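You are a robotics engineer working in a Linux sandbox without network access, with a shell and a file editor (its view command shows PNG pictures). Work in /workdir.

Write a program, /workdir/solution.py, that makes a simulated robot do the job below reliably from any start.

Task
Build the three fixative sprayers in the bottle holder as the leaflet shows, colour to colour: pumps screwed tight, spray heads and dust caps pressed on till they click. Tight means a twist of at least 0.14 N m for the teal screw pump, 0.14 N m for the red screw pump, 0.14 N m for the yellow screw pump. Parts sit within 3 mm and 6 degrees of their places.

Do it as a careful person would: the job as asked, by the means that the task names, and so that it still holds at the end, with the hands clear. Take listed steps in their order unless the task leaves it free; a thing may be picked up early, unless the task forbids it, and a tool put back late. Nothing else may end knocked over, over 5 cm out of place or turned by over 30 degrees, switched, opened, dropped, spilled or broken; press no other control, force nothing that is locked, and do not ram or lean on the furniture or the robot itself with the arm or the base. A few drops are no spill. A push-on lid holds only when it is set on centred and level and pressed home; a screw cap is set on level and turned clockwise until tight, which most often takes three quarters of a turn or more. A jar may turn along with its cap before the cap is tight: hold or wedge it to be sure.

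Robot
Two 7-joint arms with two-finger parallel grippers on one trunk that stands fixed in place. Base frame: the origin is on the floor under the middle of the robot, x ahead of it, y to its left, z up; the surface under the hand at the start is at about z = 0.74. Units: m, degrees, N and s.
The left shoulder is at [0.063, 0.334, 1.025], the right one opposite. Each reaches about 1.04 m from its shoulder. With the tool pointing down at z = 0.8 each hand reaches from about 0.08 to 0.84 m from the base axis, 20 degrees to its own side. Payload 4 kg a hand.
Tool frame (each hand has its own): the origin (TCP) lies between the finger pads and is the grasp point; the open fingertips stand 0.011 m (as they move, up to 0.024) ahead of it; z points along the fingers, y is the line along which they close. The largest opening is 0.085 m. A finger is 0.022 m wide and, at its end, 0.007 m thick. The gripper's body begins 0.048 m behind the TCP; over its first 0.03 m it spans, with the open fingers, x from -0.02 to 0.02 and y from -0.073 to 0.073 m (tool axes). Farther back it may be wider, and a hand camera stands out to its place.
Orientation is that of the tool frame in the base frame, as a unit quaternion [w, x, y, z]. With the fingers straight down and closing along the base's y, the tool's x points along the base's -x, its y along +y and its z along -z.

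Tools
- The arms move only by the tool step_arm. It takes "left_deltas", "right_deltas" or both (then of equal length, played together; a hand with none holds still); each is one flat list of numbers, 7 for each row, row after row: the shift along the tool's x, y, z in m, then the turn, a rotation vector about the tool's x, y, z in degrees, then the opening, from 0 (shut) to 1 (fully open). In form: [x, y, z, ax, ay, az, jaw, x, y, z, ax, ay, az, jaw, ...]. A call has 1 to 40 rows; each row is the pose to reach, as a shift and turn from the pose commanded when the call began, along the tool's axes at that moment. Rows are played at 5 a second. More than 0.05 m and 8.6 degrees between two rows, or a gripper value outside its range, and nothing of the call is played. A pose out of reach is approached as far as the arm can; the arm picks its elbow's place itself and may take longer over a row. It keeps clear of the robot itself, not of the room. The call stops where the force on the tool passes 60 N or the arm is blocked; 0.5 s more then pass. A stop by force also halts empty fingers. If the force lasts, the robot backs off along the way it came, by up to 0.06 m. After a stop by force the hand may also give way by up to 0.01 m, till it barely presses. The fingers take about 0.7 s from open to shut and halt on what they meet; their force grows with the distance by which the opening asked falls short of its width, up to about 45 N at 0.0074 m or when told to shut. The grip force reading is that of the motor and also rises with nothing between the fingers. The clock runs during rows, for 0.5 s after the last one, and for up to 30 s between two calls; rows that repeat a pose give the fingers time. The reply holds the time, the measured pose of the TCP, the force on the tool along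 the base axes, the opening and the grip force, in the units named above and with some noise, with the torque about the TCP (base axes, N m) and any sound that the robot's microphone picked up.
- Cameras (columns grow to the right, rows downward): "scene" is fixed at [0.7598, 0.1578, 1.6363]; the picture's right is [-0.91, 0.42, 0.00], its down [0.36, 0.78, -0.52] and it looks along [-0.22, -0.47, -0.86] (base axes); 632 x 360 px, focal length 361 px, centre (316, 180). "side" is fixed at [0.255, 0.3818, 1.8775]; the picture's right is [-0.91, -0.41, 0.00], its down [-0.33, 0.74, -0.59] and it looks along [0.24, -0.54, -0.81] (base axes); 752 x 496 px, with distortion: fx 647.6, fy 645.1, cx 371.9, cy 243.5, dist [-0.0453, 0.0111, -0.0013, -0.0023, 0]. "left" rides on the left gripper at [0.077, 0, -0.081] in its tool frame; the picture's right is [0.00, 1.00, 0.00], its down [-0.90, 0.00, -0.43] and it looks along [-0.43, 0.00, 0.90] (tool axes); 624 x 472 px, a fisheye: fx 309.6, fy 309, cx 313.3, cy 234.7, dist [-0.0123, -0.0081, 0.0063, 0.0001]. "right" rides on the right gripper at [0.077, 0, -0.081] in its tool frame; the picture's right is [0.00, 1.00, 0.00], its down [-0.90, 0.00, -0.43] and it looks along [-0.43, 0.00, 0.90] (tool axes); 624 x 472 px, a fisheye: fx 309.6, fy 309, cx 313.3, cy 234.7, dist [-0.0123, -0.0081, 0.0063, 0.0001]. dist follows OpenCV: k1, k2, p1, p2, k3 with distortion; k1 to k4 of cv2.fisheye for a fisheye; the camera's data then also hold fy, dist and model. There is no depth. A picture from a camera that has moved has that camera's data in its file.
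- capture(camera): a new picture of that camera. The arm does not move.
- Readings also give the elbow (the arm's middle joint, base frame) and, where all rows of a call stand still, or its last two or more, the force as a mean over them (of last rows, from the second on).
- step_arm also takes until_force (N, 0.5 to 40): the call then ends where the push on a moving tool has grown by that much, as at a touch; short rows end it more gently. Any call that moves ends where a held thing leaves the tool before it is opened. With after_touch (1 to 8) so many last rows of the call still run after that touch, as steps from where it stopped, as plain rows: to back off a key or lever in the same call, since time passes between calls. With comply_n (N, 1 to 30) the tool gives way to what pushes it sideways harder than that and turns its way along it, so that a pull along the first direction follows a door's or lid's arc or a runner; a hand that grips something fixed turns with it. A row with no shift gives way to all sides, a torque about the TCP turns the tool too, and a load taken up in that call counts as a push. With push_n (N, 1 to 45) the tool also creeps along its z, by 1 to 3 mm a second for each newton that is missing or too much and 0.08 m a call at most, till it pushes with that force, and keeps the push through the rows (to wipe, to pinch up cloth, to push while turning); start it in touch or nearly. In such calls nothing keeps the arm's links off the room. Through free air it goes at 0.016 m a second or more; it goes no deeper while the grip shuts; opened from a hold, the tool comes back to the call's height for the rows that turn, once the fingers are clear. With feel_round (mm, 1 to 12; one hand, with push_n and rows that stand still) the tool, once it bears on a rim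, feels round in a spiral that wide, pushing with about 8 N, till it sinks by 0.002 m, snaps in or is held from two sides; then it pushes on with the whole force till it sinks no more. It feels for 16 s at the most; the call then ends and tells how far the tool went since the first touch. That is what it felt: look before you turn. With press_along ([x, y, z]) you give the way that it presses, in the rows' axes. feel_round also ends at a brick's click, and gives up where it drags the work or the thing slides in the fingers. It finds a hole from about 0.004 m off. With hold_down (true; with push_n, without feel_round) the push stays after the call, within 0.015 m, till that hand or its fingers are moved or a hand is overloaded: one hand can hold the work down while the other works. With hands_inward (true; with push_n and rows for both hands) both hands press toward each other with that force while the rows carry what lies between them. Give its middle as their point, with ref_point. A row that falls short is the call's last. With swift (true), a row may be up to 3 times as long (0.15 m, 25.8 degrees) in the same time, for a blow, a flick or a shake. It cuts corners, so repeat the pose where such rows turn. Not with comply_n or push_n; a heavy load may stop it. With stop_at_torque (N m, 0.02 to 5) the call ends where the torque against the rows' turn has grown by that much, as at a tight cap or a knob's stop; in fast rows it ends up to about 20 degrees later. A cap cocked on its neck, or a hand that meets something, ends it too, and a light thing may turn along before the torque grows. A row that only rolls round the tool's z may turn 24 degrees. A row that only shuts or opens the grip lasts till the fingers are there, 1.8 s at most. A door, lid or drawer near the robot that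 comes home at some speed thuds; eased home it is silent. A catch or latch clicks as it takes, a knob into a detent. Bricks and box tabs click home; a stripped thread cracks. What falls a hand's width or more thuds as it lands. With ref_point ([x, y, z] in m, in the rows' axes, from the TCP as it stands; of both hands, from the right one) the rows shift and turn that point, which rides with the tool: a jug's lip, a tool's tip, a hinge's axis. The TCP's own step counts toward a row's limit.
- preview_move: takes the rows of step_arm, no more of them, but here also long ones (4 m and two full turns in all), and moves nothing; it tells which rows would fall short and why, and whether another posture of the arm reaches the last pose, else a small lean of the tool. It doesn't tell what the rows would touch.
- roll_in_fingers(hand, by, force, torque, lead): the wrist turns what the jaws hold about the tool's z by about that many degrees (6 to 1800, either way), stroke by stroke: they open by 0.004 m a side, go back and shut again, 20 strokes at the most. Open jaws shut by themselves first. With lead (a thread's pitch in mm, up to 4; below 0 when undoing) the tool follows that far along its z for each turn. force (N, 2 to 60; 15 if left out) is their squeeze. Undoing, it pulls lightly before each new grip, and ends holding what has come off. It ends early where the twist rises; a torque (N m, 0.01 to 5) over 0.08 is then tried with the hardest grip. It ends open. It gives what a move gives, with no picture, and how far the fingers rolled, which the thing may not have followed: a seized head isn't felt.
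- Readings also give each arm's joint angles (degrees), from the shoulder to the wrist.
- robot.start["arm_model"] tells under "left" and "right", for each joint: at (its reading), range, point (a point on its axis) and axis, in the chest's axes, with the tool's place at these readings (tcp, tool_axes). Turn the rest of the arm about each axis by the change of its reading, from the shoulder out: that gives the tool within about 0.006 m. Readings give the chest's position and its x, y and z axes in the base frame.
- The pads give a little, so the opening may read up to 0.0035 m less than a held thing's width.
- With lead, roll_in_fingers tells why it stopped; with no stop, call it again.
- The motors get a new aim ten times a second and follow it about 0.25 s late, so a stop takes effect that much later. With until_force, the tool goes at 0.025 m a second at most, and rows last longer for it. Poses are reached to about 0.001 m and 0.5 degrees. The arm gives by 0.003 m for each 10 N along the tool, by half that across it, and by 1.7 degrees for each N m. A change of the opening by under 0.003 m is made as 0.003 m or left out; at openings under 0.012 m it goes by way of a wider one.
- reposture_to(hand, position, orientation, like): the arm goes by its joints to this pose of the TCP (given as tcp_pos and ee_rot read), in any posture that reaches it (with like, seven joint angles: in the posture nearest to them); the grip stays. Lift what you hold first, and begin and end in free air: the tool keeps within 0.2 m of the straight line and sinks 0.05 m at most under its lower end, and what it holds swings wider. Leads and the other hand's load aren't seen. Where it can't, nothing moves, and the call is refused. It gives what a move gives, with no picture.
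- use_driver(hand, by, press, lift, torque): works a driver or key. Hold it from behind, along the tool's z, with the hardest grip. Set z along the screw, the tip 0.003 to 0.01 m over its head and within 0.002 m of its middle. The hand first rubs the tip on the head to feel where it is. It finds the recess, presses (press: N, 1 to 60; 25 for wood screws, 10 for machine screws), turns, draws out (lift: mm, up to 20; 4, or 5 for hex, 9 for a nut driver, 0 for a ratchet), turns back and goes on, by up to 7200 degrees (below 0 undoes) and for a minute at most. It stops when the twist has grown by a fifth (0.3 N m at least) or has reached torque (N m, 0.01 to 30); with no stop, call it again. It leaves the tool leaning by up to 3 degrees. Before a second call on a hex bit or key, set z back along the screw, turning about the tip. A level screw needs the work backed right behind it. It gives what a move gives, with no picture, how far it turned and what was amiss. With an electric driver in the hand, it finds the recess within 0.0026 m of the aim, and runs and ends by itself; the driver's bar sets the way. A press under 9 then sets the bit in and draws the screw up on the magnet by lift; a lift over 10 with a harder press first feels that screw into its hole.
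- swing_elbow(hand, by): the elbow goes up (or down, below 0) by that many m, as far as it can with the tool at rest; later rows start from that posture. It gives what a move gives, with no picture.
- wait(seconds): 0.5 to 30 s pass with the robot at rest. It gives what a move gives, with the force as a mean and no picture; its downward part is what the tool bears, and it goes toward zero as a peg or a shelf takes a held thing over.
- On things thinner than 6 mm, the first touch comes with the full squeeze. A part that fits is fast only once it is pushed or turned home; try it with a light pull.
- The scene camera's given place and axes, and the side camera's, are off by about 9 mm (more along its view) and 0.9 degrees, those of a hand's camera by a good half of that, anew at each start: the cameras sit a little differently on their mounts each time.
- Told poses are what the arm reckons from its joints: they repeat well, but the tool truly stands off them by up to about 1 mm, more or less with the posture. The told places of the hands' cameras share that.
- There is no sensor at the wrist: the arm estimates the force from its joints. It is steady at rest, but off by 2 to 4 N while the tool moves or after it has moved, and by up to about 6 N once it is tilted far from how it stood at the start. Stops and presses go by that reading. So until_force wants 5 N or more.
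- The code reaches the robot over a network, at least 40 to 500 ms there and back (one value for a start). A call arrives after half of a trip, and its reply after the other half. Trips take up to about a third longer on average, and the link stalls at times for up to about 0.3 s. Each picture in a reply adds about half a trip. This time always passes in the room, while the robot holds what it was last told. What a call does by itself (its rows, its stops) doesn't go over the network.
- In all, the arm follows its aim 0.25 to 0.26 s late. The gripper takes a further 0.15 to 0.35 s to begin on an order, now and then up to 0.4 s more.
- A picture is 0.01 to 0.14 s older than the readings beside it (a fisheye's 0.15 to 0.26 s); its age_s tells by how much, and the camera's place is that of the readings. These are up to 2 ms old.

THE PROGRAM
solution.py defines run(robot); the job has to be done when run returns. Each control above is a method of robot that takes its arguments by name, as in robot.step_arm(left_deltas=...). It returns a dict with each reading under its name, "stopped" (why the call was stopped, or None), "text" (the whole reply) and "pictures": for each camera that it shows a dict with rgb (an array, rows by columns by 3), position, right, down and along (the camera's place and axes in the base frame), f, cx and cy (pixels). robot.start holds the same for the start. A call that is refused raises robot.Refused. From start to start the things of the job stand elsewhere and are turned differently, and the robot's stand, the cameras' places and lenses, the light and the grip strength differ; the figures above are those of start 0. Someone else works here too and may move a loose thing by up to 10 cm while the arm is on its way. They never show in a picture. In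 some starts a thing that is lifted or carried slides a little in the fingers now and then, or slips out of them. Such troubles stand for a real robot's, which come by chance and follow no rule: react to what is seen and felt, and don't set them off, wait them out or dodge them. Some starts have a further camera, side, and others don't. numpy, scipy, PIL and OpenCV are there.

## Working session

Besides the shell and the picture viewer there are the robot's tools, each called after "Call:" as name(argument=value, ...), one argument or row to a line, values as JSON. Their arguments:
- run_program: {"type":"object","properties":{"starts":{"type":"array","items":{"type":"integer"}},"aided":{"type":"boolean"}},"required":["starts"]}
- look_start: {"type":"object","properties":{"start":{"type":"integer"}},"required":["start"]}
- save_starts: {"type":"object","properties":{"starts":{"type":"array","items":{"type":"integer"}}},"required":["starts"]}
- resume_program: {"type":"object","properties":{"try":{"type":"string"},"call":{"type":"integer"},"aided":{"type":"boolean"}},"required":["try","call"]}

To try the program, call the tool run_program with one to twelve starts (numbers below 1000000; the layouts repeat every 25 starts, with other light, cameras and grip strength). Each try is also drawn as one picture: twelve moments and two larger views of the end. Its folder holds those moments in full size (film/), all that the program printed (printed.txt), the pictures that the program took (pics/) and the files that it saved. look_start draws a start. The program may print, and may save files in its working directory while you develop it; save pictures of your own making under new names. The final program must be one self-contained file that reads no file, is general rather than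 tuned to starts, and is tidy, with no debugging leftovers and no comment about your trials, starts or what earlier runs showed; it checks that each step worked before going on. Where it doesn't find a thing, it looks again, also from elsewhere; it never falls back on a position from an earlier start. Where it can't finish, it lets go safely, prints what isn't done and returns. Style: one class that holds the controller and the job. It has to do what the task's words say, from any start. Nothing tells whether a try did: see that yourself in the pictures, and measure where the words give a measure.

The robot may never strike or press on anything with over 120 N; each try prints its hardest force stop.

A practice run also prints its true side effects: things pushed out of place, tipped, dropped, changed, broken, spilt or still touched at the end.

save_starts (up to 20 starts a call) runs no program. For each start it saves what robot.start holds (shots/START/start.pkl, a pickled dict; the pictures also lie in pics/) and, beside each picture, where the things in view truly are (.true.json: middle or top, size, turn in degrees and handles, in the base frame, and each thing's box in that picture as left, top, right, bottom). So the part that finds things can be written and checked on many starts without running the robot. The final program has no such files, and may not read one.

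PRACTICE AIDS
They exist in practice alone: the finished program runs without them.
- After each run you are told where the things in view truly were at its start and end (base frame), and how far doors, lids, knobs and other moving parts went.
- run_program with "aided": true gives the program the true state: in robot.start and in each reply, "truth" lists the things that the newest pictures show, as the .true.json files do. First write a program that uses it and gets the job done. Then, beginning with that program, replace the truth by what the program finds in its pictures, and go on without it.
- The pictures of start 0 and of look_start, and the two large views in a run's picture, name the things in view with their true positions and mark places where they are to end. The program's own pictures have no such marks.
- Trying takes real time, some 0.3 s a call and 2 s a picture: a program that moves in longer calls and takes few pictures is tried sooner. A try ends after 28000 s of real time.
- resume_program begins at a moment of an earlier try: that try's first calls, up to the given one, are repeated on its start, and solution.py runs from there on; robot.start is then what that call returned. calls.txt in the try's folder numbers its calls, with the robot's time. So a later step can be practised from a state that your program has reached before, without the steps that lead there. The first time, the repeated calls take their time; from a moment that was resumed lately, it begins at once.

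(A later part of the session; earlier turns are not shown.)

Call:
run_program(
  starts=[5,0,2,8],
  aided=true,
)

```text
start 5: the program ran to its end; ended at 668 s after 325 calls; force stops 0; side effects: none; picture: runs/020_start5/film.png
truly, at the start (base frame, m): small teal bottle middle [0.478, -0.013, 0.796], turned 173.0 degrees; small red bottle middle [0.722, -0.101, 0.796], turned -159.0 degrees; small yellow bottle middle [0.46, -0.201, 0.796], turned 19.0 degrees; teal screw pump middle [0.695, -0.375, 0.753], turned -68.0 degrees; teal spray head middle [0.631, 0.017, 0.748], turned 174.0 degrees; teal dust cap middle [0.651, -0.645, 0.754], turned -60.0 degrees; red screw pump middle [0.477, -0.306, 0.753], turned 11.0 degrees; red spray head middle [0.663, -0.163, 0.748], turned -63.0 degrees; red dust cap middle [0.711, -0.233, 0.754], turned -129.0 degrees; yellow screw pump middle [0.702, -0.438, 0.753], turned -129.0 degrees; yellow spray head middle [0.587, 0.051, 0.748], turned -117.0 degrees; yellow dust cap middle [0.741, -0.298, 0.754], turned 175.0 degrees; pump stand middle [0.63, -0.558, 0.786], turned 0.0 degrees; red hand rest stick middle [0.634, 0.121, 0.758], turned 0.0 degrees; dust trough middle [0.634, 0.178, 0.763], turned 0.0 degrees; grey batten rest middle [0.634, 0.21, 0.749], turned -90.0 degrees
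truly, at the end (base frame, m): small teal bottle middle [0.599, -0.205, 0.804], turned -84.0 degrees; small red bottle middle [0.599, -0.29, 0.804], turned 8.0 degrees; small yellow bottle middle [0.599, -0.374, 0.804], turned -27.0 degrees; teal screw pump middle [0.599, -0.205, 0.823], turned -83.0 degrees; teal spray head middle [0.631, 0.017, 0.748], turned 174.0 degrees; teal dust cap middle [0.651, -0.645, 0.754], turned -60.0 degrees; red screw pump middle [0.599, -0.29, 0.823], turned 85.0 degrees; red spray head middle [0.663, -0.163, 0.748], turned -63.0 degrees; red dust cap middle [0.711, -0.233, 0.754], turned -129.0 degrees; yellow screw pump middle [0.702, -0.438, 0.753], turned -129.0 degrees; yellow spray head middle [0.587, 0.051, 0.748], turned -117.0 degrees; yellow dust cap middle [0.741, -0.298, 0.754], turned 175.0 degrees; ledge rail middle [0.634, 0.295, 0.766], turned 0.0 degrees; pump stand middle [0.63, -0.558, 0.786], turned 0.0 degrees; easel base middle [0.609, 0.5, 0.755], turned -90.0 degrees; top rail middle [0.634, 0.238, 0.759], turned 0.0 degrees
Stopped: pump 1
calls 325 pics 55 clock 668.1 real 549 done 4

start 0: the program ran to its end; ended at 658 s after 296 calls; force stops 0; side effects: none; picture: runs/020_start0/film.png
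truly, at the start (base frame, m): small teal bottle middle [0.733, -0.167, 0.796], turned 60.0 degrees; small red bottle middle [0.72, -0.058, 0.796], turned 0.0 degrees; small yellow bottle middle [0.551, -0.26, 0.796], turned -91.0 degrees; teal screw pump middle [0.585, -0.201, 0.753], turned -3.0 degrees; teal spray head middle [0.598, 0.07, 0.748], turned -73.0 degrees; teal dust cap middle [0.578, -0.132, 0.754], turned -114.0 degrees; red screw pump middle [0.661, -0.477, 0.753], turned -100.0 degrees; red spray head middle [0.369, -0.151, 0.748], turned 92.0 degrees; red dust cap middle [0.504, -0.542, 0.754], turned 178.0 degrees; yellow screw pump middle [0.555, -0.684, 0.753], turned 41.0 degrees; yellow spray head middle [0.73, -0.221, 0.748], turned -149.0 degrees; yellow dust cap middle [0.453, -0.301, 0.754], turned -2.0 degrees; red hand rest stick middle [0.684, 0.121, 0.758], turned 0.0 degrees; dust trough middle [0.684, 0.178, 0.763], turned 0.0 degrees; pump stand middle [0.682, -0.564, 0.786], turned 2.0 degrees; grey batten rest middle [0.685, 0.21, 0.749], turned -90.0 degrees
truly, at the end (base frame, m): small teal bottle middle [0.649, -0.205, 0.804], turned -175.0 degrees; small red bottle middle [0.65, -0.29, 0.804], turned -151.0 degrees; small yellow bottle middle [0.65, -0.374, 0.804], turned -130.0 degrees; teal screw pump middle [0.649, -0.205, 0.823], turned -71.0 degrees; teal spray head middle [0.598, 0.07, 0.748], turned -73.0 degrees; teal dust cap middle [0.578, -0.132, 0.754], turned -114.0 degrees; red screw pump middle [0.65, -0.29, 0.823], turned -20.0 degrees; red spray head middle [0.369, -0.151, 0.748], turned 92.0 degrees; red dust cap middle [0.504, -0.542, 0.754], turned 178.0 degrees; yellow screw pump middle [0.555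, -0.684, 0.753], turned 41.0 degrees; yellow spray head middle [0.73, -0.221, 0.748], turned -149.0 degrees; yellow dust cap middle [0.453, -0.301, 0.754], turned -2.0 degrees; pump stand middle [0.682, -0.564, 0.786], turned 2.0 degrees; ledge rail middle [0.684, 0.295, 0.766], turned 0.0 degrees; easel base middle [0.66, 0.5, 0.755], turned -90.0 degrees; top rail middle [0.684, 0.238, 0.759], turned 0.0 degrees
Stopped: pump 1
calls 296 pics 37 clock 658.2 real 523 done 4

start 2: the program ran to its end; ended at 1013 s after 400 calls; force stops 0; side effects: none; picture: runs/020_start2/film.png
truly, at the start (base frame, m): small teal bottle middle [0.5, -0.103, 0.796], turned 76.0 degrees; small red bottle middle [0.586, 0.039, 0.796], turned 88.0 degrees; small yellow bottle middle [0.606, -0.051, 0.796], turned 0.0 degrees; teal screw pump middle [0.716, -0.441, 0.753], turned 59.0 degrees; teal spray head middle [0.698, -0.187, 0.748], turned 89.0 degrees; teal dust cap middle [0.522, -0.637, 0.754], turned -15.0 degrees; red screw pump middle [0.568, -0.633, 0.753], turned 132.0 degrees; red spray head middle [0.669, -0.061, 0.748], turned 113.0 degrees; red dust cap middle [0.673, -0.257, 0.754], turned -13.0 degrees; yellow screw pump middle [0.663, -0.373, 0.753], turned -23.0 degrees; yellow spray head middle [0.721, -0.238, 0.748], turned -31.0 degrees; yellow dust cap middle [0.496, -0.179, 0.754], turned -75.0 degrees; pump stand middle [0.572, -0.579, 0.786], turned -16.0 degrees; red hand rest stick middle [0.634, 0.121, 0.758], turned 0.0 degrees; dust trough middle [0.634, 0.178, 0.763], turned 0.0 degrees
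truly, at the end (base frame, m): small teal bottle middle [0.599, -0.205, 0.804], turned -118.0 degrees; small red bottle middle [0.6, -0.289, 0.804], turned 83.0 degrees; small yellow bottle middle [0.599, -0.374, 0.804], turned -63.0 degrees; teal screw pump middle [0.599, -0.205, 0.823], turned -15.0 degrees; teal spray head middle [0.698, -0.187, 0.748], turned 89.0 degrees; teal dust cap middle [0.522, -0.637, 0.754], turned -15.0 degrees; red screw pump middle [0.568, -0.633, 0.753], turned 132.0 degrees; red spray head middle [0.669, -0.061, 0.748], turned 113.0 degrees; red dust cap middle [0.673, -0.257, 0.754], turned -13.0 degrees; yellow screw pump middle [0.663, -0.373, 0.753], turned -23.0 degrees; yellow spray head middle [0.721, -0.238, 0.748], turned -31.0 degrees; yellow dust cap middle [0.496, -0.179, 0.754], turned -75.0 degrees; pump stand middle [0.572, -0.579, 0.786], turned -16.0 degrees; ledge rail middle [0.634, 0.295, 0.766], turned 0.0 degrees; easel base middle [0.61, 0.5, 0.755], turned -90.0 degrees; top rail middle [0.634, 0.238, 0.759], turned 0.0 degrees
Stopped: pump 0
calls 400 pics 140 clock 1012.7 real 752 done 3

start 8: the program ran to its end; ended at 561 s after 216 calls; force stops 0; side effects: none; picture: runs/020_start8/film.png
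truly, at the start (base frame, m): small teal bottle middle [0.732, -0.092, 0.796], turned -139.0 degrees; small red bottle middle [0.734, -0.377, 0.796], turned 108.0 degrees; small yellow bottle middle [0.664, -0.312, 0.796], turned -119.0 degrees; teal screw pump middle [0.561, -0.518, 0.753], turned -29.0 degrees; teal spray head middle [0.486, -0.396, 0.748], turned 174.0 degrees; teal dust cap middle [0.73, -0.456, 0.754], turned 153.0 degrees; red screw pump middle [0.67, -0.648, 0.753], turned -129.0 degrees; red spray head middle [0.527, -0.273, 0.748], turned 84.0 degrees; red dust cap middle [0.383, -0.597, 0.754], turned -175.0 degrees; yellow screw pump middle [0.708, -0.433, 0.753], turned -160.0 degrees; yellow spray head middle [0.507, -0.226, 0.748], turned 170.0 degrees; yellow dust cap middle [0.712, -0.51, 0.754], turned -65.0 degrees; red hand rest stick middle [0.634, 0.071, 0.758], turned 0.0 degrees; dust trough middle [0.634, 0.128, 0.763], turned 0.0 degrees; grey batten rest middle [0.634, 0.16, 0.749], turned -90.0 degrees; top rail middle [0.634, 0.188, 0.759], turned 0.0 degrees
truly, at the end (base frame, m): small teal bottle middle [0.6, -0.255, 0.804], turned 50.0 degrees; small red bottle middle [0.6, -0.34, 0.804], turned 146.0 degrees; small yellow bottle middle [0.599, -0.425, 0.804], turned -149.0 degrees; teal screw pump middle [0.6, -0.255, 0.823], turned -86.0 degrees; teal spray head middle [0.486, -0.396, 0.748], turned 174.0 degrees; teal dust cap middle [0.73, -0.456, 0.754], turned 153.0 degrees; red screw pump middle [0.67, -0.648, 0.753], turned -129.0 degrees; red spray head middle [0.527, -0.273, 0.748], turned 84.0 degrees; red dust cap middle [0.383, -0.597, 0.754], turned -175.0 degrees; yellow screw pump middle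 [0.708, -0.433, 0.753], turned -160.0 degrees; yellow spray head middle [0.507, -0.226, 0.748], turned 170.0 degrees; yellow dust cap middle [0.712, -0.51, 0.754], turned -65.0 degrees; easel base middle [0.609, 0.45, 0.755], turned -90.0 degrees; ledge rail middle [0.634, 0.245, 0.766], turned 0.0 degrees; pump stand middle [0.63, -0.608, 0.786], turned 0.0 degrees; top rail middle [0.634, 0.188, 0.759], turned 0.0 degrees
Stopped: pump 0
calls 216 pics 43 clock 560.5 real 417 done 3
```

```bash
cd /workdir; for s in 5 0 2 8; do echo == $s; awk '/>screw/{n++} n==1' runs/020_start$s/dev.txt | awk '/<screw/{print;exit}1' | grep -E 'push_n|step 4  |step 5|<screw|stopped|reach' | cut -c1-200 | head -$([ $s = 2 ] && echo 60 || echo 0); grep -E '<screw|<see_sprayer pump' runs/020_start$s/dev.txt | cut -c1-200| head -4;  grep -A3 'stop_at_torque' runs/020_start$s/dev.txt | grep -o 'Tz [-0-9.]*' | tr -d 'Tz' | tr '\n' ' '; done
```

```text
== 5
    <see_sprayer pump0 [ 0.5999 -0.2063  0.8025] ax [0. 0. 1.] m 0.57 | err [  0.9  -2.3 -57.3] tilt 0/0 socket off [-0.1 -0.2  0.3] b[ 599 -204  804]t0 p[ 599 -204  829]t0
    <see_sprayer pump0 [ 0.5992 -0.2052  0.8022] ax [ 0. -0.  1.] m 0.66 | err [  0.2  -0.2 -51.6] tilt 0/0 socket off [-0.9  0.8 -0. ] b[ 599 -205  804]t0 p[ 599 -205  823]t0
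  <screw True 
    <see_sprayer pump1 [ 0.6008 -0.2913  0.802 ] ax [-0. -0.  1.] m 0.26 | err [  0.8  -1.3 -57.8] tilt 0/0 socket off [ 1.  -0.2 -0.2] b[ 600 -290  804]t0 p[ 600 -290  829]t0
 0.25  -0.07  -0.02  -0.23  0.03  0.07  0.07  0.06 == 0
    <see_sprayer pump0 [ 0.6484 -0.2034  0.8029] ax [0. 0. 1.] m 0.58 | err [ -0.6   1.6 -56.8] tilt 0/0 socket off [-0.9  0.8  0.4] b[ 649 -205  804]t0 p[ 649 -205  829]t0
    <see_sprayer pump0 [ 0.6486 -0.2043  0.8025] ax [-0. -0.  1.] m 0.65 | err [ -0.4   0.7 -51.2] tilt 0/0 socket off [-0.7 -0.   0. ] b[ 649 -205  804]t0 p[ 649 -205  823]t0
  <screw True 
    <see_sprayer pump1 [ 0.648  -0.289   0.8027] ax [ 0. -0.  1.] m 0.62 | err [ -1.    1.  -57.1] tilt 0/0 socket off [-1.1  0.2  0.2] b[ 649 -290  804]t0 p[ 649 -290  829]t0
 0.23  -0.03  -0.01  0.01  0.09  0.08  0.07  0.14 == 2
    #88 step 4  197.9 [0.5995, -0.2039, 0.8936] F [0.2, -1.1, -0.3] Tz 0.19 w 0.019 q [-3, 45, -32, 75, 24, 67, 127]  
    #94 step 6 {'push_n': 12} 208.8 [0.6002, -0.204, 0.8921] F [-0.8, -1.0, 12.3] Tz 0.09 w 0.019 q [15, 41, 4, 76, -3, 63, 3]  
    #95 step 6 {'push_n': 12} 213.5 [0.6001, -0.204, 0.8912] F [-1.8, -0.1, 11.2] Tz 0.01 w 0.019 q [34, 45, 39, 77, -29, 68, -123]  
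    #96 step 4  215.1 [0.5998, -0.2043, 0.8912] F [0.3, 0.2, 2.6] Tz -0.02 w 0.019 q [34, 45, 39, 77, -29, 68, -123]  
    #97 step 4  217.2 [0.5997, -0.2045, 0.8903] F [-0.7, 0.2, 0.9] Tz 0.06 w 0.0313 q [34, 45, 39, 77, -29, 68, -123]  
    #102 step 4  233.5 [0.5993, -0.204, 0.8913] F [0.5, -1.8, 3.5] Tz 0.03 w 0.0197 q [-4, 45, -32, 76, 24, 66, 126]  
    #109 step 6 {'push_n': 12} 245.6 [0.5997, -0.2037, 0.89] F [-1.8, -1.9, 10.0] Tz -0.01 w 0.0197 q [15, 41, 4, 77, -3, 63, 2]  
    #110 step 6 {'push_n': 12} 250.2 [0.5998, -0.2037, 0.889] F [-1.7, -2.5, 13.0] Tz 0.02 w 0.0197 q [34, 45, 39, 78, -29, 67, -122]  
    #111 step 4  251.9 [0.6001, -0.2041, 0.889] F [0.9, -1.1, 0.9] Tz 0.03 w 0.0197 q [33, 45, 39, 78, -29, 68, -122]  
    #112 step 4  253.9 [0.5999, -0.2043, 0.8888] F [0.9, -1.1, -0.1] Tz 0.0 w 0.0313 q [33, 45, 39, 77, -29, 68, -123]  
    #117 step 4  269.6 [0.5991, -0.2038, 0.8888] F [0.9, -1.5, 0.5] Tz 0.11 w 0.0197 q [-4, 46, -34, 76, 26, 67, 126]  
    #123 step 6 {'push_n': 12} 280.4 [0.6006, -0.2037, 0.8878] F [-2.4, -1.4, 11.9] Tz 0.03 w 0.0197 q [15, 41, 3, 76, -2, 63, 2]  
    #124 step 6 {'push_n': 12} 285.0 [0.6003, -0.2038, 0.8876] F [-2.1, -1.5, 12.7] Tz 0.01 w 0.0197 q [33, 45, 39, 77, -29, 68, -122]  
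    #125 step 4  286.6 [0.6003, -0.2038, 0.8876] F [0.3, -1.1, 2.7] Tz -0.05 w 0.0197 q [33, 45, 39, 77, -29, 68, -123]  
    #126 step 4  288.7 [0.5994, -0.2037, 0.8866] F [-0.9, -1.0, 2.6] Tz 0.15 w 0.0313 q [34, 45, 39, 78, -29, 68, -123]  
    #131 step 4  304.2 [0.5988, -0.2038, 0.8878] F [0.1, -2.0, 0.4] Tz 0.12 w 0.019 q [-4, 46, -34, 76, 26, 67, 126]  
    #151 step 16 {'push_n': 40, 'stop_at_torque': 0.4} 331.6 [0.5994, -0.2038, 0.8869] F [-1.5, -1.6, 2.5] Tz 0.06 w 0.0197 q [1, 44, -23, 76, 18, 65, 92] stopped in row 8 (right hand): the torque gre
    #152 step 4  333.2 [0.6069, -0.2033, 0.9135] F [0.2, -0.2, -1.4] Tz -0.06 w 0.0197 q [1, 43, -23, 72, 17, 69, 93]  
    #153 step 4  335.3 [0.6068, -0.2034, 0.9133] F [-0.2, -0.3, -0.1] Tz -0.06 w 0.0313 q [1, 43, -23, 72, 17, 69, 93]  
    #157 step 4  342.7 [0.5998, -0.2038, 0.9129] F [0.3, 0.2, -1.3] Tz 0.09 w 0.0112 q [-4, 44, -33, 74, 24, 69, 127]  
    #158 step 4  344.9 [0.5998, -0.2038, 0.9129] F [0.3, 0.3, -1.3] Tz 0.1 w 0.0313 q [-4, 44, -33, 74, 24, 69, 127]  
  <screw False 
    <see_sprayer pump0 [ 0.599  -0.2027  0.8034] ax [0. 0. 1.] m 0.60 | err [ -1.    1.3 -56.4] tilt 0/0 socket off [-0.4  1.2  0.3] b[ 600 -204  804]t0 p[ 600 -204  829]t0
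  <screw False 
 0.06  -0.06  -0.06  0.01 == 8
    <see_sprayer pump0 [ 0.5987 -0.254   0.8028] ax [0. 0. 1.] m 0.48 | err [ -0.3  -0.  -57. ] tilt 0/0 socket off [0.5 1.1 0.3] b[ 599 -254  804]t0 p[ 599 -254  829]t0
  <screw False 
 -0.1  -0.15  -0.15  0.04 
```

```bash
cd /workdir; sed -n '/#126 /,/#151 /p' runs/020_start2/dev.txt | cut -c1-150; for s in 5 0 8; do echo == $s; grep -B2 -A2 'stop_at_torque' runs/020_start$s/dev.txt | grep '#' | cut -c1-270; done; grep -h 'torque gre' -r runs/020_start2/printed.txt runs/020_start2/calls.txt | head -3
```

```text
    #126 step 4  288.7 [0.5994, -0.2037, 0.8866] F [-0.9, -1.0, 2.6] Tz 0.15 w 0.0313 q [34, 45, 39, 78, -29, 68, -123]  
    #127 step 2  290.0 [0.5987, -0.2039, 0.8911] F [-1.1, -0.1, 0.1] Tz 0.07 w 0.0313 q [34, 45, 39, 77, -28, 68, -123]  
    #128 step 25  295.8 [0.5993, -0.2038, 0.8923] F [0.9, -0.2, -0.3] Tz 0.05 w 0.0313 q [12, 41, -1, 76, 1, 64, 13]  
    #129 step 21  300.9 [0.5998, -0.2043, 0.8919] F [1.2, -0.3, -1.1] Tz 0.06 w 0.0313 q [-5, 45, -34, 76, 26, 66, 126]  
    #130 step 2 {'until_force': 8} 302.1 [0.5989, -0.2043, 0.8878] F [1.4, -1.2, -0.5] Tz -0.03 w 0.0313 q [-4, 46, -34, 76, 26, 67, 125]  
    #131 step 4  304.2 [0.5988, -0.2038, 0.8878] F [0.1, -2.0, 0.4] Tz 0.12 w 0.019 q [-4, 46, -34, 76, 26, 67, 126]  
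    >bear_down 40
      #132 step 2  305.4 [0.599, -0.2039, 0.8878] F [-0.3, -2.0, 3.8] Tz 0.12 w 0.019 q [-4, 46, -34, 76, 26, 67, 126]  
      #133 step 2  306.7 [0.5992, -0.2037, 0.8877] F [-0.6, -2.2, 5.4] Tz 0.12 w 0.019 q [-4, 46, -34, 75, 26, 67, 125]  
      #134 step 2  307.9 [0.5991, -0.2039, 0.8878] F [-0.7, -2.3, 8.1] Tz 0.04 w 0.019 q [-4, 46, -34, 76, 26, 67, 126]  
      #135 step 2  309.2 [0.5992, -0.2037, 0.8877] F [-1.2, -2.1, 11.1] Tz 0.01 w 0.019 q [-4, 46, -34, 76, 26, 67, 125]  
      #136 step 2  310.4 [0.5991, -0.2037, 0.8877] F [-2.3, -2.7, 12.9] Tz 0.03 w 0.019 q [-4, 46, -34, 76, 26, 66, 125]  
      #137 step 2  311.7 [0.5991, -0.2037, 0.8877] F [-1.5, -2.8, 15.6] Tz 0.02 w 0.019 q [-4, 46, -34, 76, 26, 66, 125]  
      #138 step 2  312.9 [0.5991, -0.2038, 0.8876] F [-2.2, -2.9, 17.1] Tz 0.03 w 0.019 q [-5, 46, -34, 76, 26, 66, 125]  
      #139 step 2  314.2 [0.5993, -0.2038, 0.8876] F [-3.5, -2.6, 20.7] Tz 0.08 w 0.019 q [-5, 46, -34, 75, 26, 67, 126]  
      #140 step 2  315.4 [0.5993, -0.2038, 0.8876] F [-2.3, -2.3, 22.0] Tz 0.07 w 0.019 q [-5, 46, -34, 76, 26, 67, 126]  
      #141 step 2  316.7 [0.5992, -0.2037, 0.8876] F [-2.0, -2.5, 25.1] Tz 0.03 w 0.019 q [-4, 46, -34, 76, 26, 66, 125]  
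      #142 step 2  317.9 [0.5992, -0.2037, 0.8876] F [-2.9, -2.8, 27.9] Tz 0.04 w 0.019 q [-4, 46, -34, 76, 26, 66, 125]  
      #143 step 2  319.2 [0.5993, -0.2035, 0.8875] F [-2.2, -2.1, 29.1] Tz 0.11 w 0.0197 q [-4, 46, -34, 75, 26, 67, 126]  
      #144 step 2  320.5 [0.5993, -0.2037, 0.8874] F [-1.1, -3.1, 32.4] Tz 0.18 w 0.0197 q [-5, 46, -34, 76, 26, 67, 126]  
      #145 step 2  321.7 [0.5992, -0.2037, 0.8874] F [0.0, -2.8, 33.6] Tz 0.18 w 0.0197 q [-5, 46, -34, 76, 26, 66, 126]  
      #146 step 2  323.0 [0.5994, -0.2036, 0.8873] F [-0.3, -2.2, 36.2] Tz 0.13 w 0.0197 q [-4, 46, -34, 75, 26, 67, 125]  
      #147 step 2  324.2 [0.5992, -0.2038, 0.8871] F [-0.3, -2.7, 37.0] Tz 0.08 w 0.0197 q [-4, 46, -34, 76, 26, 66, 125]  
      #148 step 2  325.5 [0.5993, -0.2037, 0.8871] F [-0.6, -2.4, 38.3] Tz -0.17 w 0.0197 q [-4, 46, -34, 76, 26, 66, 125]  
      #149 step 2  326.7 [0.5992, -0.2037, 0.8871] F [1.1, -2.0, 38.0] Tz -0.12 w 0.0197 q [-4, 46, -34, 76, 26, 66, 125]  
      #150 step 2  328.0 [0.5993, -0.2038, 0.887] F [0.2, -2.4, 39.8] Tz 0.01 w 0.0197 q [-4, 46, -33, 76, 25, 66, 126]  
    <bear_down [-0.0078 -0.0013 -0.0268] 
    #151 step 16 {'push_n': 40, 'stop_at_torque': 0.4} 331.6 [0.5994, -0.2038, 0.8869] F [-1.5, -1.6, 2.5] Tz 0.06 w 0.0197 q [1, 44, -23, 76, 18, 65,
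== 5
      #163 step 2  310.1 [0.6003, -0.2062, 0.8856] F [-0.3, 2.7, 40.3] Tz 0.02 w 0.0197 q [-4, 46, -32, 76, 24, 66, 127]  
    #164 step 16 {'push_n': 40, 'stop_at_torque': 0.4} 314.2 [0.5999, -0.2061, 0.8852] F [-0.5, 5.4, 40.2] Tz 0.25 w 0.0197 q [8, 42, -8, 76, 6, 62, 45]  
    #165 step 4  315.8 [0.6006, -0.2053, 0.8858] F [0.0, 0.2, 1.1] Tz -0.07 w 0.0192 q [9, 43, -8, 74, 6, 66, 44]  
    #166 step 4  317.4 [0.6004, -0.2052, 0.8848] F [-1.9, -0.5, 0.6] Tz -0.02 w 0.0313 q [9, 43, -8, 74, 6, 66, 44]  
      #267 step 2  520.0 [0.6001, -0.2904, 0.8856] F [-4.8, -5.6, 37.8] Tz -0.01 w 0.0197 q [-9, 42, -24, 79, 18, 62, 131]  
    #268 step 16 {'push_n': 40, 'stop_at_torque': 0.4} 523.5 [0.5996, -0.2898, 0.8856] F [-2.8, -0.3, 3.2] Tz 0.03 w 0.0197 q [-1, 40, -8, 80, 6, 61, 77] stopped in row 11 (right hand): the torque grew by the amount asked; the co 
    #269 step 4  524.9 [0.6044, -0.2935, 0.9098] F [-2.1, 0.3, -1.2] Tz 0.07 w 0.0197 q [-1, 39, -8, 77, 6, 64, 78]  
    #270 step 4  526.6 [0.6044, -0.2935, 0.9099] F [-2.4, 0.4, 0.1] Tz 0.07 w 0.0313 q [-1, 39, -8, 77, 6, 64, 78]  
== 0
      #187 step 2  407.7 [0.6497, -0.2046, 0.8868] F [0.9, 1.6, 41.9] Tz 0.04 w 0.0196 q [-2, 52, -33, 62, 26, 72, 128]  
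    #188 step 16 {'push_n': 40, 'stop_at_torque': 0.4} 413.7 [0.65, -0.2054, 0.8867] F [0.7, 0.3, 39.2] Tz 0.23 w 0.0196 q [7, 48, -10, 63, 8, 69, 43]  
    #189 step 4  415.3 [0.6502, -0.2043, 0.8872] F [2.3, -1.7, 1.0] Tz -0.03 w 0.0196 q [8, 49, -10, 60, 8, 72, 43]  
    #190 step 4  417.2 [0.6503, -0.2045, 0.8869] F [-0.5, -0.9, 1.0] Tz -0.01 w 0.0312 q [8, 50, -10, 60, 8, 73, 43]  
      #275 step 2  597.3 [0.6496, -0.2896, 0.8869] F [-0.4, 2.3, 39.6] Tz -0.02 w 0.0196 q [-11, 50, -32, 66, 26, 71, 128]  
    #276 step 16 {'push_n': 40, 'stop_at_torque': 0.4} 598.6 [0.6504, -0.2908, 0.887] F [-2.8, -2.0, 3.6] Tz 0.09 w 0.0196 q [-10, 50, -31, 65, 24, 71, 122] stopped in row 3 (right hand): the torque grew by the amount asked; the com 
    #277 step 4  600.2 [0.6566, -0.2858, 0.9136] F [-0.6, 0.5, -2.4] Tz 0.08 w 0.0196 q [-10, 49, -31, 62, 24, 75, 122]  
    #278 step 4  602.2 [0.6564, -0.286, 0.9132] F [-1.0, 0.5, -1.6] Tz 0.07 w 0.0312 q [-10, 49, -31, 62, 24, 75, 122]  
== 8
      #160 step 2  370.8 [0.5986, -0.2545, 0.8867] F [-0.2, -4.2, 42.6] Tz -0.04 w 0.0196 q [-15, 48, -45, 78, 35, 68, 119]  
    #161 step 16 {'push_n': 40, 'stop_at_torque': 0.4} 374.0 [0.5983, -0.2543, 0.8864] F [-0.1, 0.9, 3.5] Tz -0.1 w 0.0196 q [-11, 45, -36, 78, 28, 65, 89] stopped in row 7 (right hand): the torque grew by the amount asked; the com 
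    #162 step 4  375.7 [0.6044, -0.255, 0.9127] F [0.5, 0.7, -1.7] Tz -0.15 w 0.0196 q [-11, 44, -37, 75, 27, 69, 90]  
    #163 step 4  377.8 [0.6044, -0.255, 0.9125] F [0.4, 0.7, -0.4] Tz -0.15 w 0.0312 q [-11, 44, -37, 75, 27, 69, 90]  
```

```bash
cd /workdir; for s in 5 0 2 8; do echo == $s; grep -E 'EXPECT|<measure|left the tool|<insert False|<take False|<confirm None|repo' runs/020_start$s/dev.txt | sed -e 's/np.float64//g' -e 's/\([0-9]\.[0-9]\{4\}\)[0-9]*/\1/g' -e 's/ ax \[[^]]*\]//' | cut -c1-200; done
```

```text
== 5
    EXPECT [-0.0009  0.      0.0296] [ 0.006 -0.    -1.   ] bottle0 [ 0.6003 -0.2068  0.8519] m 0.80 | err [ 0.3 -0.8 -1.6] tilt 0/0
    <measure_hold ((0.0006), (0.6485)) [-0.0005  0.0004  0.0293] [ 0.017  0.    -1.   ] bottle0 [ 0.6007 -0.2071  0.8522] m 0.54 | err [ 0.7 -1.1 -1.3] tilt 1/0
    EXPECT [-0.0041  0.      0.0294] [ 0.254  0.    -0.967] bottle1 [ 0.5992 -0.2913  0.8518] m 0.71 | err [ 0.2 -0.3 -2.7] tilt 0/0
    <measure_hold ((0.0007), (0.4215)) [-0.0037  0.0006  0.0294] [ 0.257  0.007 -0.966] bottle1 [ 0.5998 -0.2917  0.8519] m 0.58 | err [ 0.8 -0.7 -2.6] tilt 1/0
    EXPECT [-0.0001  0.      0.0295] [ 0.001  0.    -1.   ] bottle2 [ 0.5992 -0.3762  0.8497] m 0.80 | err [ 0.2 -1.2 -1.8] tilt 0/1
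    <measure_hold ((0.0002), (0.7783)) [-0.0001 -0.      0.0293] [ 0.012  0.008 -1.   ] bottle2 [ 0.5992 -0.3761  0.8499] m 0.55 | err [ 0.2 -1.1 -1.6] tilt 1/1
    EXPECT [0.0002 0.     0.0173] [-0.94   0.    -0.341] pump0 [ 0.6012 -0.2064  0.9675] m 0.92 | err [-0.9  0.7  0.8] tilt 0/3
    <measure_hold ((0.0046), (3.1655)) [-0.0019  0.0001  0.0215] [-0.925  0.038 -0.377] pump0 [ 0.6046 -0.2097  0.9681] m 0.27 | err [ 2.5 -4.3  1.4] tilt 3/3
    EXPECT [0.0004 0.     0.0182] [-0.907  0.    -0.421] pump1 [ 0.6006 -0.2904  0.9672] m 0.89 | err [-0.4 -0.5 -1.6] tilt 0/3
    <measure_hold ((0.0014), (2.0572)) [-0.0009 -0.0007  0.0184] [-0.892  0.    -0.453] pump1 [ 0.6012 -0.2896  0.9682] m 0.57 | err [ 0.3  1.3 -0.5] tilt 2/3
  <insert False 
    EXPECT [0.0002 0.     0.0175] [-0.905 -0.    -0.425] pump1 [ 0.6008 -0.2909  0.9675] m 0.94 | err [ 0.  -0.9 -0.2] tilt 0/0
    <measure_hold ((0.0026), (0.1535)) [-0.0003 -0.0003  0.0201] [-0.904 -0.    -0.427] pump1 [ 0.6011 -0.2883  0.9669] m 0.57 | err [ 0.3  1.8 -0.9] tilt 0/0
== 0
    EXPECT [-0.005   0.      0.0284] [ 0.258 -0.    -0.966] bottle0 [ 0.6487 -0.2052  0.853 ] m 0.70 | err [-0.3 -0.2 -0.5] tilt 0/0
    <measure_hold ((0.0006), (0.1388)) [-0.0046 -0.0005  0.0286] [ 0.26  -0.002 -0.966] bottle0 [ 0.649  -0.2045  0.8529] m 0.48 | err [-0.   0.5 -0.6] tilt 0/0
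    EXPECT [-0.0053  0.      0.0297] [ 0.256 -0.    -0.967] bottle1 [ 0.6486 -0.2891  0.8531] m 0.68 | err [-0.4 -0.1 -1.4] tilt 0/1
    <measure_hold ((0.0007), (0.1224)) [-0.0047 -0.0002  0.03  ] [ 0.256 -0.002 -0.967] bottle1 [ 0.6492 -0.2888  0.8529] m 0.55 | err [ 0.2  0.2 -1.6] tilt 0/1
    EXPECT [-0.0003  0.      0.0293] [-0.002  0.    -1.   ] bottle2 [ 0.649  -0.3736  0.852 ] m 0.76 | err [-0.  -0.6 -0.5] tilt 0/0
    <measure_hold ((0.0008), (0.7202)) [-0.0011 -0.0003  0.0292] [ 0.01   0.003 -1.   ] bottle2 [ 0.6484 -0.373   0.8521] m 0.57 | err [-0.6  0.  -0.4] tilt 1/0
    EXPECT [0.0005 0.     0.0182] [-0.94   0.    -0.341] pump0 [ 0.6496 -0.2042  0.9681] m 0.88 | err [ 1.5 -0.1  2.3] tilt 0/1
    <measure_hold ((0.0018), (3.3424)) [0.0014 0.0012 0.0193] [-0.921 -0.028 -0.388] pump0 [ 0.6508 -0.2035  0.9668] m 0.36 | err [4.5 0.5 1.1] tilt 3/1
  <insert False 
    EXPECT [0.0003 0.     0.0185] [-0.941  0.    -0.338] pump0 [ 0.6493 -0.2036  0.9677] m 0.90 | err [ 1.3 -0.7  2. ] tilt 0/1
    <measure_hold ((0.0017), (0.8042)) [0.0008 0.0012 0.0198] [-0.936  0.001 -0.351] pump0 [ 0.6507 -0.2031  0.9669] m 0.38 | err [ 3.1 -0.4  1.2] tilt 1/1
    EXPECT [-0.0006  0.      0.0186] [-0.822 -0.    -0.569] pump1 [ 0.6501 -0.2901  0.9681] m 0.96 | err [ 1.  -0.1  1.4] tilt 0/1
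    <measure_hold ((0.0025), (1.1312)) [-0.0005  0.001   0.0209] [-0.83  -0.015 -0.558] pump1 [ 0.6496 -0.288   0.9668] m 0.51 | err [0.  1.7 0. ] tilt 1/1
== 2
    EXPECT [0.0001 0.     0.0296] [ 0.002  0.    -1.   ] bottle0 [ 0.5993 -0.2039  0.8531] m 0.72 | err [ 0.3  0.1 -0.4] tilt 0/0
    <measure_hold ((0.0009), (0.6095)) [-0.0002 -0.0006  0.029 ] [ 0.012  0.002 -1.   ] bottle0 [ 0.5989 -0.2035  0.8537] m 0.57 | err [-0.1  0.5  0.2] tilt 0/0
    EXPECT [-0.0004  0.      0.0297] [ 0.001 -0.    -1.   ] bottle1 [ 0.5977 -0.2894  0.8535] m 0.78 | err [ 0.7  0.6 -0. ] tilt 0/0
    <measure_hold ((0.0008), (0.4731)) [-0.0001 -0.0004  0.029 ] [ 0.008 -0.003 -1.   ] bottle1 [ 0.5977 -0.289   0.8542] m 0.64 | err [0.7 1.1 0.7] tilt 1/0
    EXPECT [0.0001 0.     0.0296] [-0.002 -0.    -1.   ] bottle2 [ 0.6    -0.3738  0.8528] m 0.78 | err [ 0.   0.2 -0.7] tilt 0/0
    <measure_hold ((0.0007), (0.7398)) [-0.0003  0.0001  0.0291] [ 0.011 -0.001 -1.   ] bottle2 [ 0.5996 -0.3737  0.8533] m 0.51 | err [-0.4  0.3 -0.2] tilt 1/0
    EXPECT [-0.0045  0.      0.0213] [-0.941  0.    -0.338] pump0 [ 0.5994 -0.2033  0.9688] m 0.92 | err [-0.5 -0.2  1. ] tilt 0/1
    <measure_hold ((0.0019), (1.9015)) [-0.0049  0.001   0.0228] [-0.94  -0.033 -0.341] pump0 [ 0.6013 -0.2037  0.9687] m 0.33 | err [2.1 0.  1. ] tilt 2/1
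== 8
    EXPECT [-0.0053  0.      0.0293] [ 0.257  0.    -0.966] bottle0 [ 0.5975 -0.2543  0.8516] m 0.72 | err [-1.5 -0.3 -0.9] tilt 0/0
    <measure_hold ((0.0003), (0.1739)) [-0.0053 -0.0001  0.0297] [ 0.259 -0.002 -0.966] bottle0 [ 0.5975 -0.2542  0.8512] m 0.58 | err [-1.5 -0.2 -1.3] tilt 0/0
    EXPECT [-0.0003  0.      0.0299] [-0.002  0.    -1.   ] bottle1 [ 0.5983 -0.3398  0.8521] m 0.71 | err [-1.7 -0.8 -0.4] tilt 0/0
    <measure_hold ((0.0004), (0.3699)) [-0.0002 -0.0004  0.0301] [ 0.002  0.005 -1.   ] bottle1 [ 0.5981 -0.3395  0.8519] m 0.60 | err [-1.9 -0.5 -0.6] tilt 0/0
    EXPECT [0.0002 0.     0.0294] [-0.004  0.    -1.   ] bottle2 [ 0.5991 -0.4251  0.8519] m 0.77 | err [-0.9 -0.2 -0.6] tilt 0/0
    <measure_hold ((0.0005), (0.6419)) [0.0003 0.0005 0.0294] [ 0.007  0.    -1.   ] bottle2 [ 0.5989 -0.4257  0.8519] m 0.63 | err [-1.1 -0.7 -0.6] tilt 1/0
    EXPECT [-0.0002  0.      0.0184] [-0.939 -0.    -0.344] pump0 [ 0.5989 -0.2556  0.9668] m 0.89 | err [-0.2 -0.6  0.1] tilt 0/1
    <measure_hold ((0.0017), (1.1137)) [-0.0014 -0.0002  0.0196] [-0.934 -0.013 -0.357] pump0 [ 0.5999 -0.2569  0.9675] m 0.46 | err [ 1.4 -1.9  0.8] tilt 1/1
    #180 repo 0  433.6 [0.6512, -0.4321, 1.0992] F [-0.8, 1.2, 0.4] Tz 0.05 w 0.0468 q [-13, 46, 2, 28, -9, 107, -74]  
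    <confirm None 
  <take False 
    <confirm None 
  <take False 
    #193 repo 0  477.5 [0.3518, 0.1697, 1.0985] F [1.0, 0.6, -1.0] Tz -0.13 w 0.0848 q [61, 45, -1, 29, 4, 110, 30]  
    #200 repo 0  503.8 [0.6215, -0.4978, 1.0986] F [0.6, 1.6, 0.6] Tz -0.13 w 0.0468 q [-23, 46, -4, 28, -8, 109, 126]  
    <confirm None 
  <take False 
    <confirm None 
  <take False 
```

```bash
cd /workdir && ls && wc -l src/* && cat src/a_head.py src/b_init.py
```

```text
base.py
cal0.py
cal4.pkl
cam.py
col.py
core.py
dev.py
ed.py
kin.py
lay.py
m1.png
m2.png
m3.png
mk.py
mont.py
off.py
pics
pv.py
runs
shots
solution.py
src
start0
summ.py
t1.py
t2.py
t3.py
t_collect.py
tdraw.py
tfind.py
tplan.py
tplan2.py
vw.py
w0.pkl
w1.pkl
w10.pkl
w11.pkl
w2.pkl
w24.pkl
w3.pkl
w5.pkl
w6.pkl
w7.pkl
w8.pkl
w9.pkl
x_nohold.py
  104 src/a_head.py
   48 src/b_init.py
  344 src/c_vision.py
  124 src/d_find.py
  197 src/e_move.py
  138 src/f_plan.py
  259 src/g_job.py
    4 src/z_run.py
 1218 total
"""Builds the three fixative sprayers in the bottle holder, colour to colour.

The right arm does the work. Its camera is calibrated on the holder, and every thing is found by
fitting a model of its outline to that camera's pictures. Lengths are in m, angles in degrees.
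"""
from copy import copy
from itertools import permutations
from types import SimpleNamespace

import cv2
import numpy as np
from scipy import ndimage
from scipy.spatial.transform import Rotation

UP = np.array([0.0, 0.0, 1.0])
DOWN = np.diag([-1.0, 1.0, -1.0])
FULL_OPENING = 0.085
CAMERA_IN_TOOL, CAMERA_AIM = np.array([0.077, 0.0, -0.081]), np.array([-0.43, 0.0, 0.903])
NOMINAL_TABLE = 0.74

# Channels of the evidence that is drawn from a picture. OWN stands for a part's own colour.
COLOURS = ('teal', 'red', 'yellow')
WHITE, DARK, WOOD, OWN = 3, 4, 5, -1

# Parts are stacks of cylinders (from, to, radius, surface), measured along the axis from the
# middle of the coloured piece. The axis points up in the finished sprayer.
PROFILES = {
    'bottle': ((-0.0555, -0.0255, 0.0197, WHITE), (-0.0255, 0.0255, 0.0197, OWN), (0.0255, 0.0295, 0.0197, WHITE),
               (0.0295, 0.0335, 0.018, WHITE), (0.0335, 0.0375, 0.0148, WHITE), (0.0375, 0.0565, 0.0098, WHITE)),
    'pump': ((-0.0868, -0.024, 0.0019, WHITE), (-0.024, -0.0078, 0.004, WHITE), (-0.0078, 0.0078, 0.0145, OWN),
             (0.0078, 0.015, 0.0094, OWN), (0.015, 0.0247, 0.002, WHITE)),
    'head': ((-0.0078, 0.0078, 0.0072, OWN),),
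    'cap': ((-0.0142, 0.0142, 0.0121, OWN),),
}
MOUTH_RADIUS = 0.0073
LEAST_MATCH = {'bottle': 0.35, 'pump': 0.4, 'head': 0.5, 'cap': 0.5}

# Per part: its height over the holder's top when it is home, how much higher it is at the first
# touch, and how high over its home it waits before it is lowered.
SEAT = {'bottle': 0.0335, 'pump': 0.084, 'head': 0.11, 'cap': 0.108}
TOUCH = {'bottle': 0.0, 'pump': 0.006, 'head': 0.006, 'cap': 0.001}
HOVER = {'bottle': 0.05, 'pump': 0.115, 'head': 0.04, 'cap': 0.05}

# Per part: where it may be taken, as (point on its axis, width there, depth behind the fingertips).
# It goes into the sprayer only by the first of these, and only with one of the listed angles between
# the hand and its axis; the others serve to get it out of a tight corner.
HOLDS = {
    'bottle': ((0.018, 0.0394, 0.012), (0.053, 0.0196, 0.006), (-0.03, 0.0394, 0.008)),
    'pump': ((0.0, 0.029, 0.0065), (0.0, 0.029, 0.0035), (-0.027, 0.008, 0.005), (-0.042, 0.004, 0.005),
             (-0.06, 0.004, 0.005), (-0.08, 0.004, 0.005), (0.029, 0.004, 0.004)),
    'head': ((0.0, 0.0144, 0.005),),
    'cap': ((0.003, 0.0242, 0.005),),
}
FITTING_TILTS = {'bottle': (0, 15, 30, 45, 55), 'pump': (45, 55, 65, 70), 'head': (0, 8, 15), 'cap': (0, 8, 15)}
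TILTS = (0, 15, 30, 45, 55, 65, 80, 90, 100, 115, 125, 135, 150, 165, 180)

# Pumps are turned by the step above their collar, with the fingertips standing on the collar.
COLLAR_TOP, STEP_WIDTH, STROKE = 0.0078, 0.019, 288
TIGHT = 0.14

# Places (x, y) and turns (yaw, tilt) from which the whole table is seen.
SURVEY = ((0.58, -0.6, 90, 0), (0.58, -0.35, 90, 0), (0.58, -0.1, 90, 0), (0.6, -0.05, 180, -15), (0.6, -0.33, 180, 0),
          (0.6, -0.6, 180, -15), (0.58, -0.55, 270, 0), (0.58, -0.28, 270, 0), (0.56, -0.02, 270, 0))

# The holder's origin is the middle of its top face, the stand's that of its rail,
# the leaflet's the middle of its lower edge.
HOLDER_HEIGHT, SOCKET_DEPTH, SOCKET_PITCH, SOCKET_RADIUS = 0.03, 0.022, 0.085, 0.0225
LABEL_OFFSET, LABEL_HALF = -0.032, (0.006, 0.03)
STAND_HEIGHT, RAIL_HALF = 0.092, (0.085, 0.022)
LEAFLET_HALF_WIDTH, LEAFLET_LEAN = 0.21, 30


def unit(vector):
    vector = np.asarray(vector, float)
    return vector / (np.linalg.norm(vector, axis=-1, keepdims=True) + 1e-12)


def about(axis, degrees):
    """Rotation matrices about a coordinate axis (0, 1, 2), for one angle or an array of them."""
    angle = np.radians(np.asarray(degrees, float))
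    matrix = np.zeros(angle.shape + (3, 3))
    i, j = (axis + 1) % 3, (axis + 2) % 3
    matrix[..., axis, axis] = 1
    matrix[..., i, i] = matrix[..., j, j] = np.cos(angle)
    matrix[..., j, i] = np.sin(angle)
    matrix[..., i, j] = -np.sin(angle)
    return matrix


def angle_between(a, b):
    return np.degrees(np.arccos(np.clip(np.sum(unit(a) * unit(b), axis=-1), -1, 1)))


def frame_along(axis):
    """A right-handed frame (columns) with the given third axis; the first is level if it can be."""
    first = unit(np.cross(UP if abs(axis[2]) < 0.9 else [0.0, 1.0, 0.0], axis))
    return np.column_stack([first, np.cross(axis, first), axis])


def ramp(value, low, high):
    return np.clip((value - low) / (high - low), 0, 1)


class SprayerBuilder:
    """Controller and job: looks, plans, moves, and checks each step."""

    def __init__(self, robot):
        self.robot = robot
        self.state = robot.start
        self.mount = np.zeros(6)
        self.table = NOMINAL_TABLE
        self.table_tint = None
        self.cell = 0.003
        self.grid = np.dstack(np.mgrid[0.24:1.05:self.cell, -0.93:0.24:self.cell])
        self.holder = self.stand = self.leaflet = None
        self.parts = {}
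        self.clutter = []
        self.region = None
        self.sprayers = {}
        self.done = set()
        self.held = None
        self.lost_at = {}
        self.clicked = False
        self.opening = FULL_OPENING
        model = robot.start['arm_model']['right']
        points = np.array(model['point'])
        self.shoulder = np.array(robot.start['chest position']) + [*points[0, :2], points[1, 2]]
        self.links = np.linalg.norm(np.diff([*points[[1, 3, 5]], model['tcp']], axis=0), axis=1)
        self.joint_ranges = np.array(model['range'])

    @staticmethod
    def finger_reach(width):
        """How far the fingertips stand ahead of the TCP at an opening."""
        return np.sqrt(0.0571 ** 2 - (0.0376 - (FULL_OPENING - width) / 2) ** 2) - 0.032

    def hand_spheres(self, width):
        """Spheres that fill the hand and wrist at an opening: centres in the tool frame, and radii."""
        tip, pad = self.finger_reach(width), width / 2
        corner, knuckle = np.array([pad + 0.024, tip - 0.053]), np.array([0.056 + 0.12 * width, tip - 0.094])
        finger = [(0.011, pad + y, tip - z, 0.0) for y, z in ((0, 0), (0.007, 0), (0.0135, 0.007), (0, 0.01))]
        finger += [(0.0, pad + 0.0035, tip - 0.0035, 0.0035)]
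        finger += [(0.005, pad + 0.007, tip - z, 0.007) for z in (0.01, 0.02, 0.03, 0.04)]
        finger += [(0.011, pad + 0.009, tip - 0.048, 0.009), (0.011, pad / 2 + 0.008, tip - 0.068, 0.009)]
        finger += [(0.005, *(corner + share * (knuckle - corner)), 0.011) for share in (0, 0.33, 0.67, 1)]
        spheres = [(sx * x, sy * y, z, r) for x, y, z, r in finger for sx in (1, -1) for sy in (1, -1)]
        spheres += [(0, y, z, 0.02) for y, z in ((-0.008, -0.068), (0.008, -0.068), (-0.024, -0.085), (0.024, -0.085))]
        spheres += [(*(0.028 * out[:2]), -0.112, 0.012) for out in about(2, np.arange(0, 360, 45))[:, :, 0]]
        spheres += [(0, 0, -z, 0.041) for z in np.arange(0.14, 0.29, 0.025)] + [(0, 0, -0.31, 0.06)]
        spheres += [(-0.04, 0, -0.104, 0.029), (0.083, 0, -0.1, 0.022), (0.055, 0, -0.118, 0.01)]
        spheres += [(0.06, y, -0.155, 0.025) for y in (-0.025, 0, 0.025)]
        spheres = np.unique(np.array(spheres).round(5) + 0.0, axis=0)
        return spheres[:, :3], spheres[:, 3]
```

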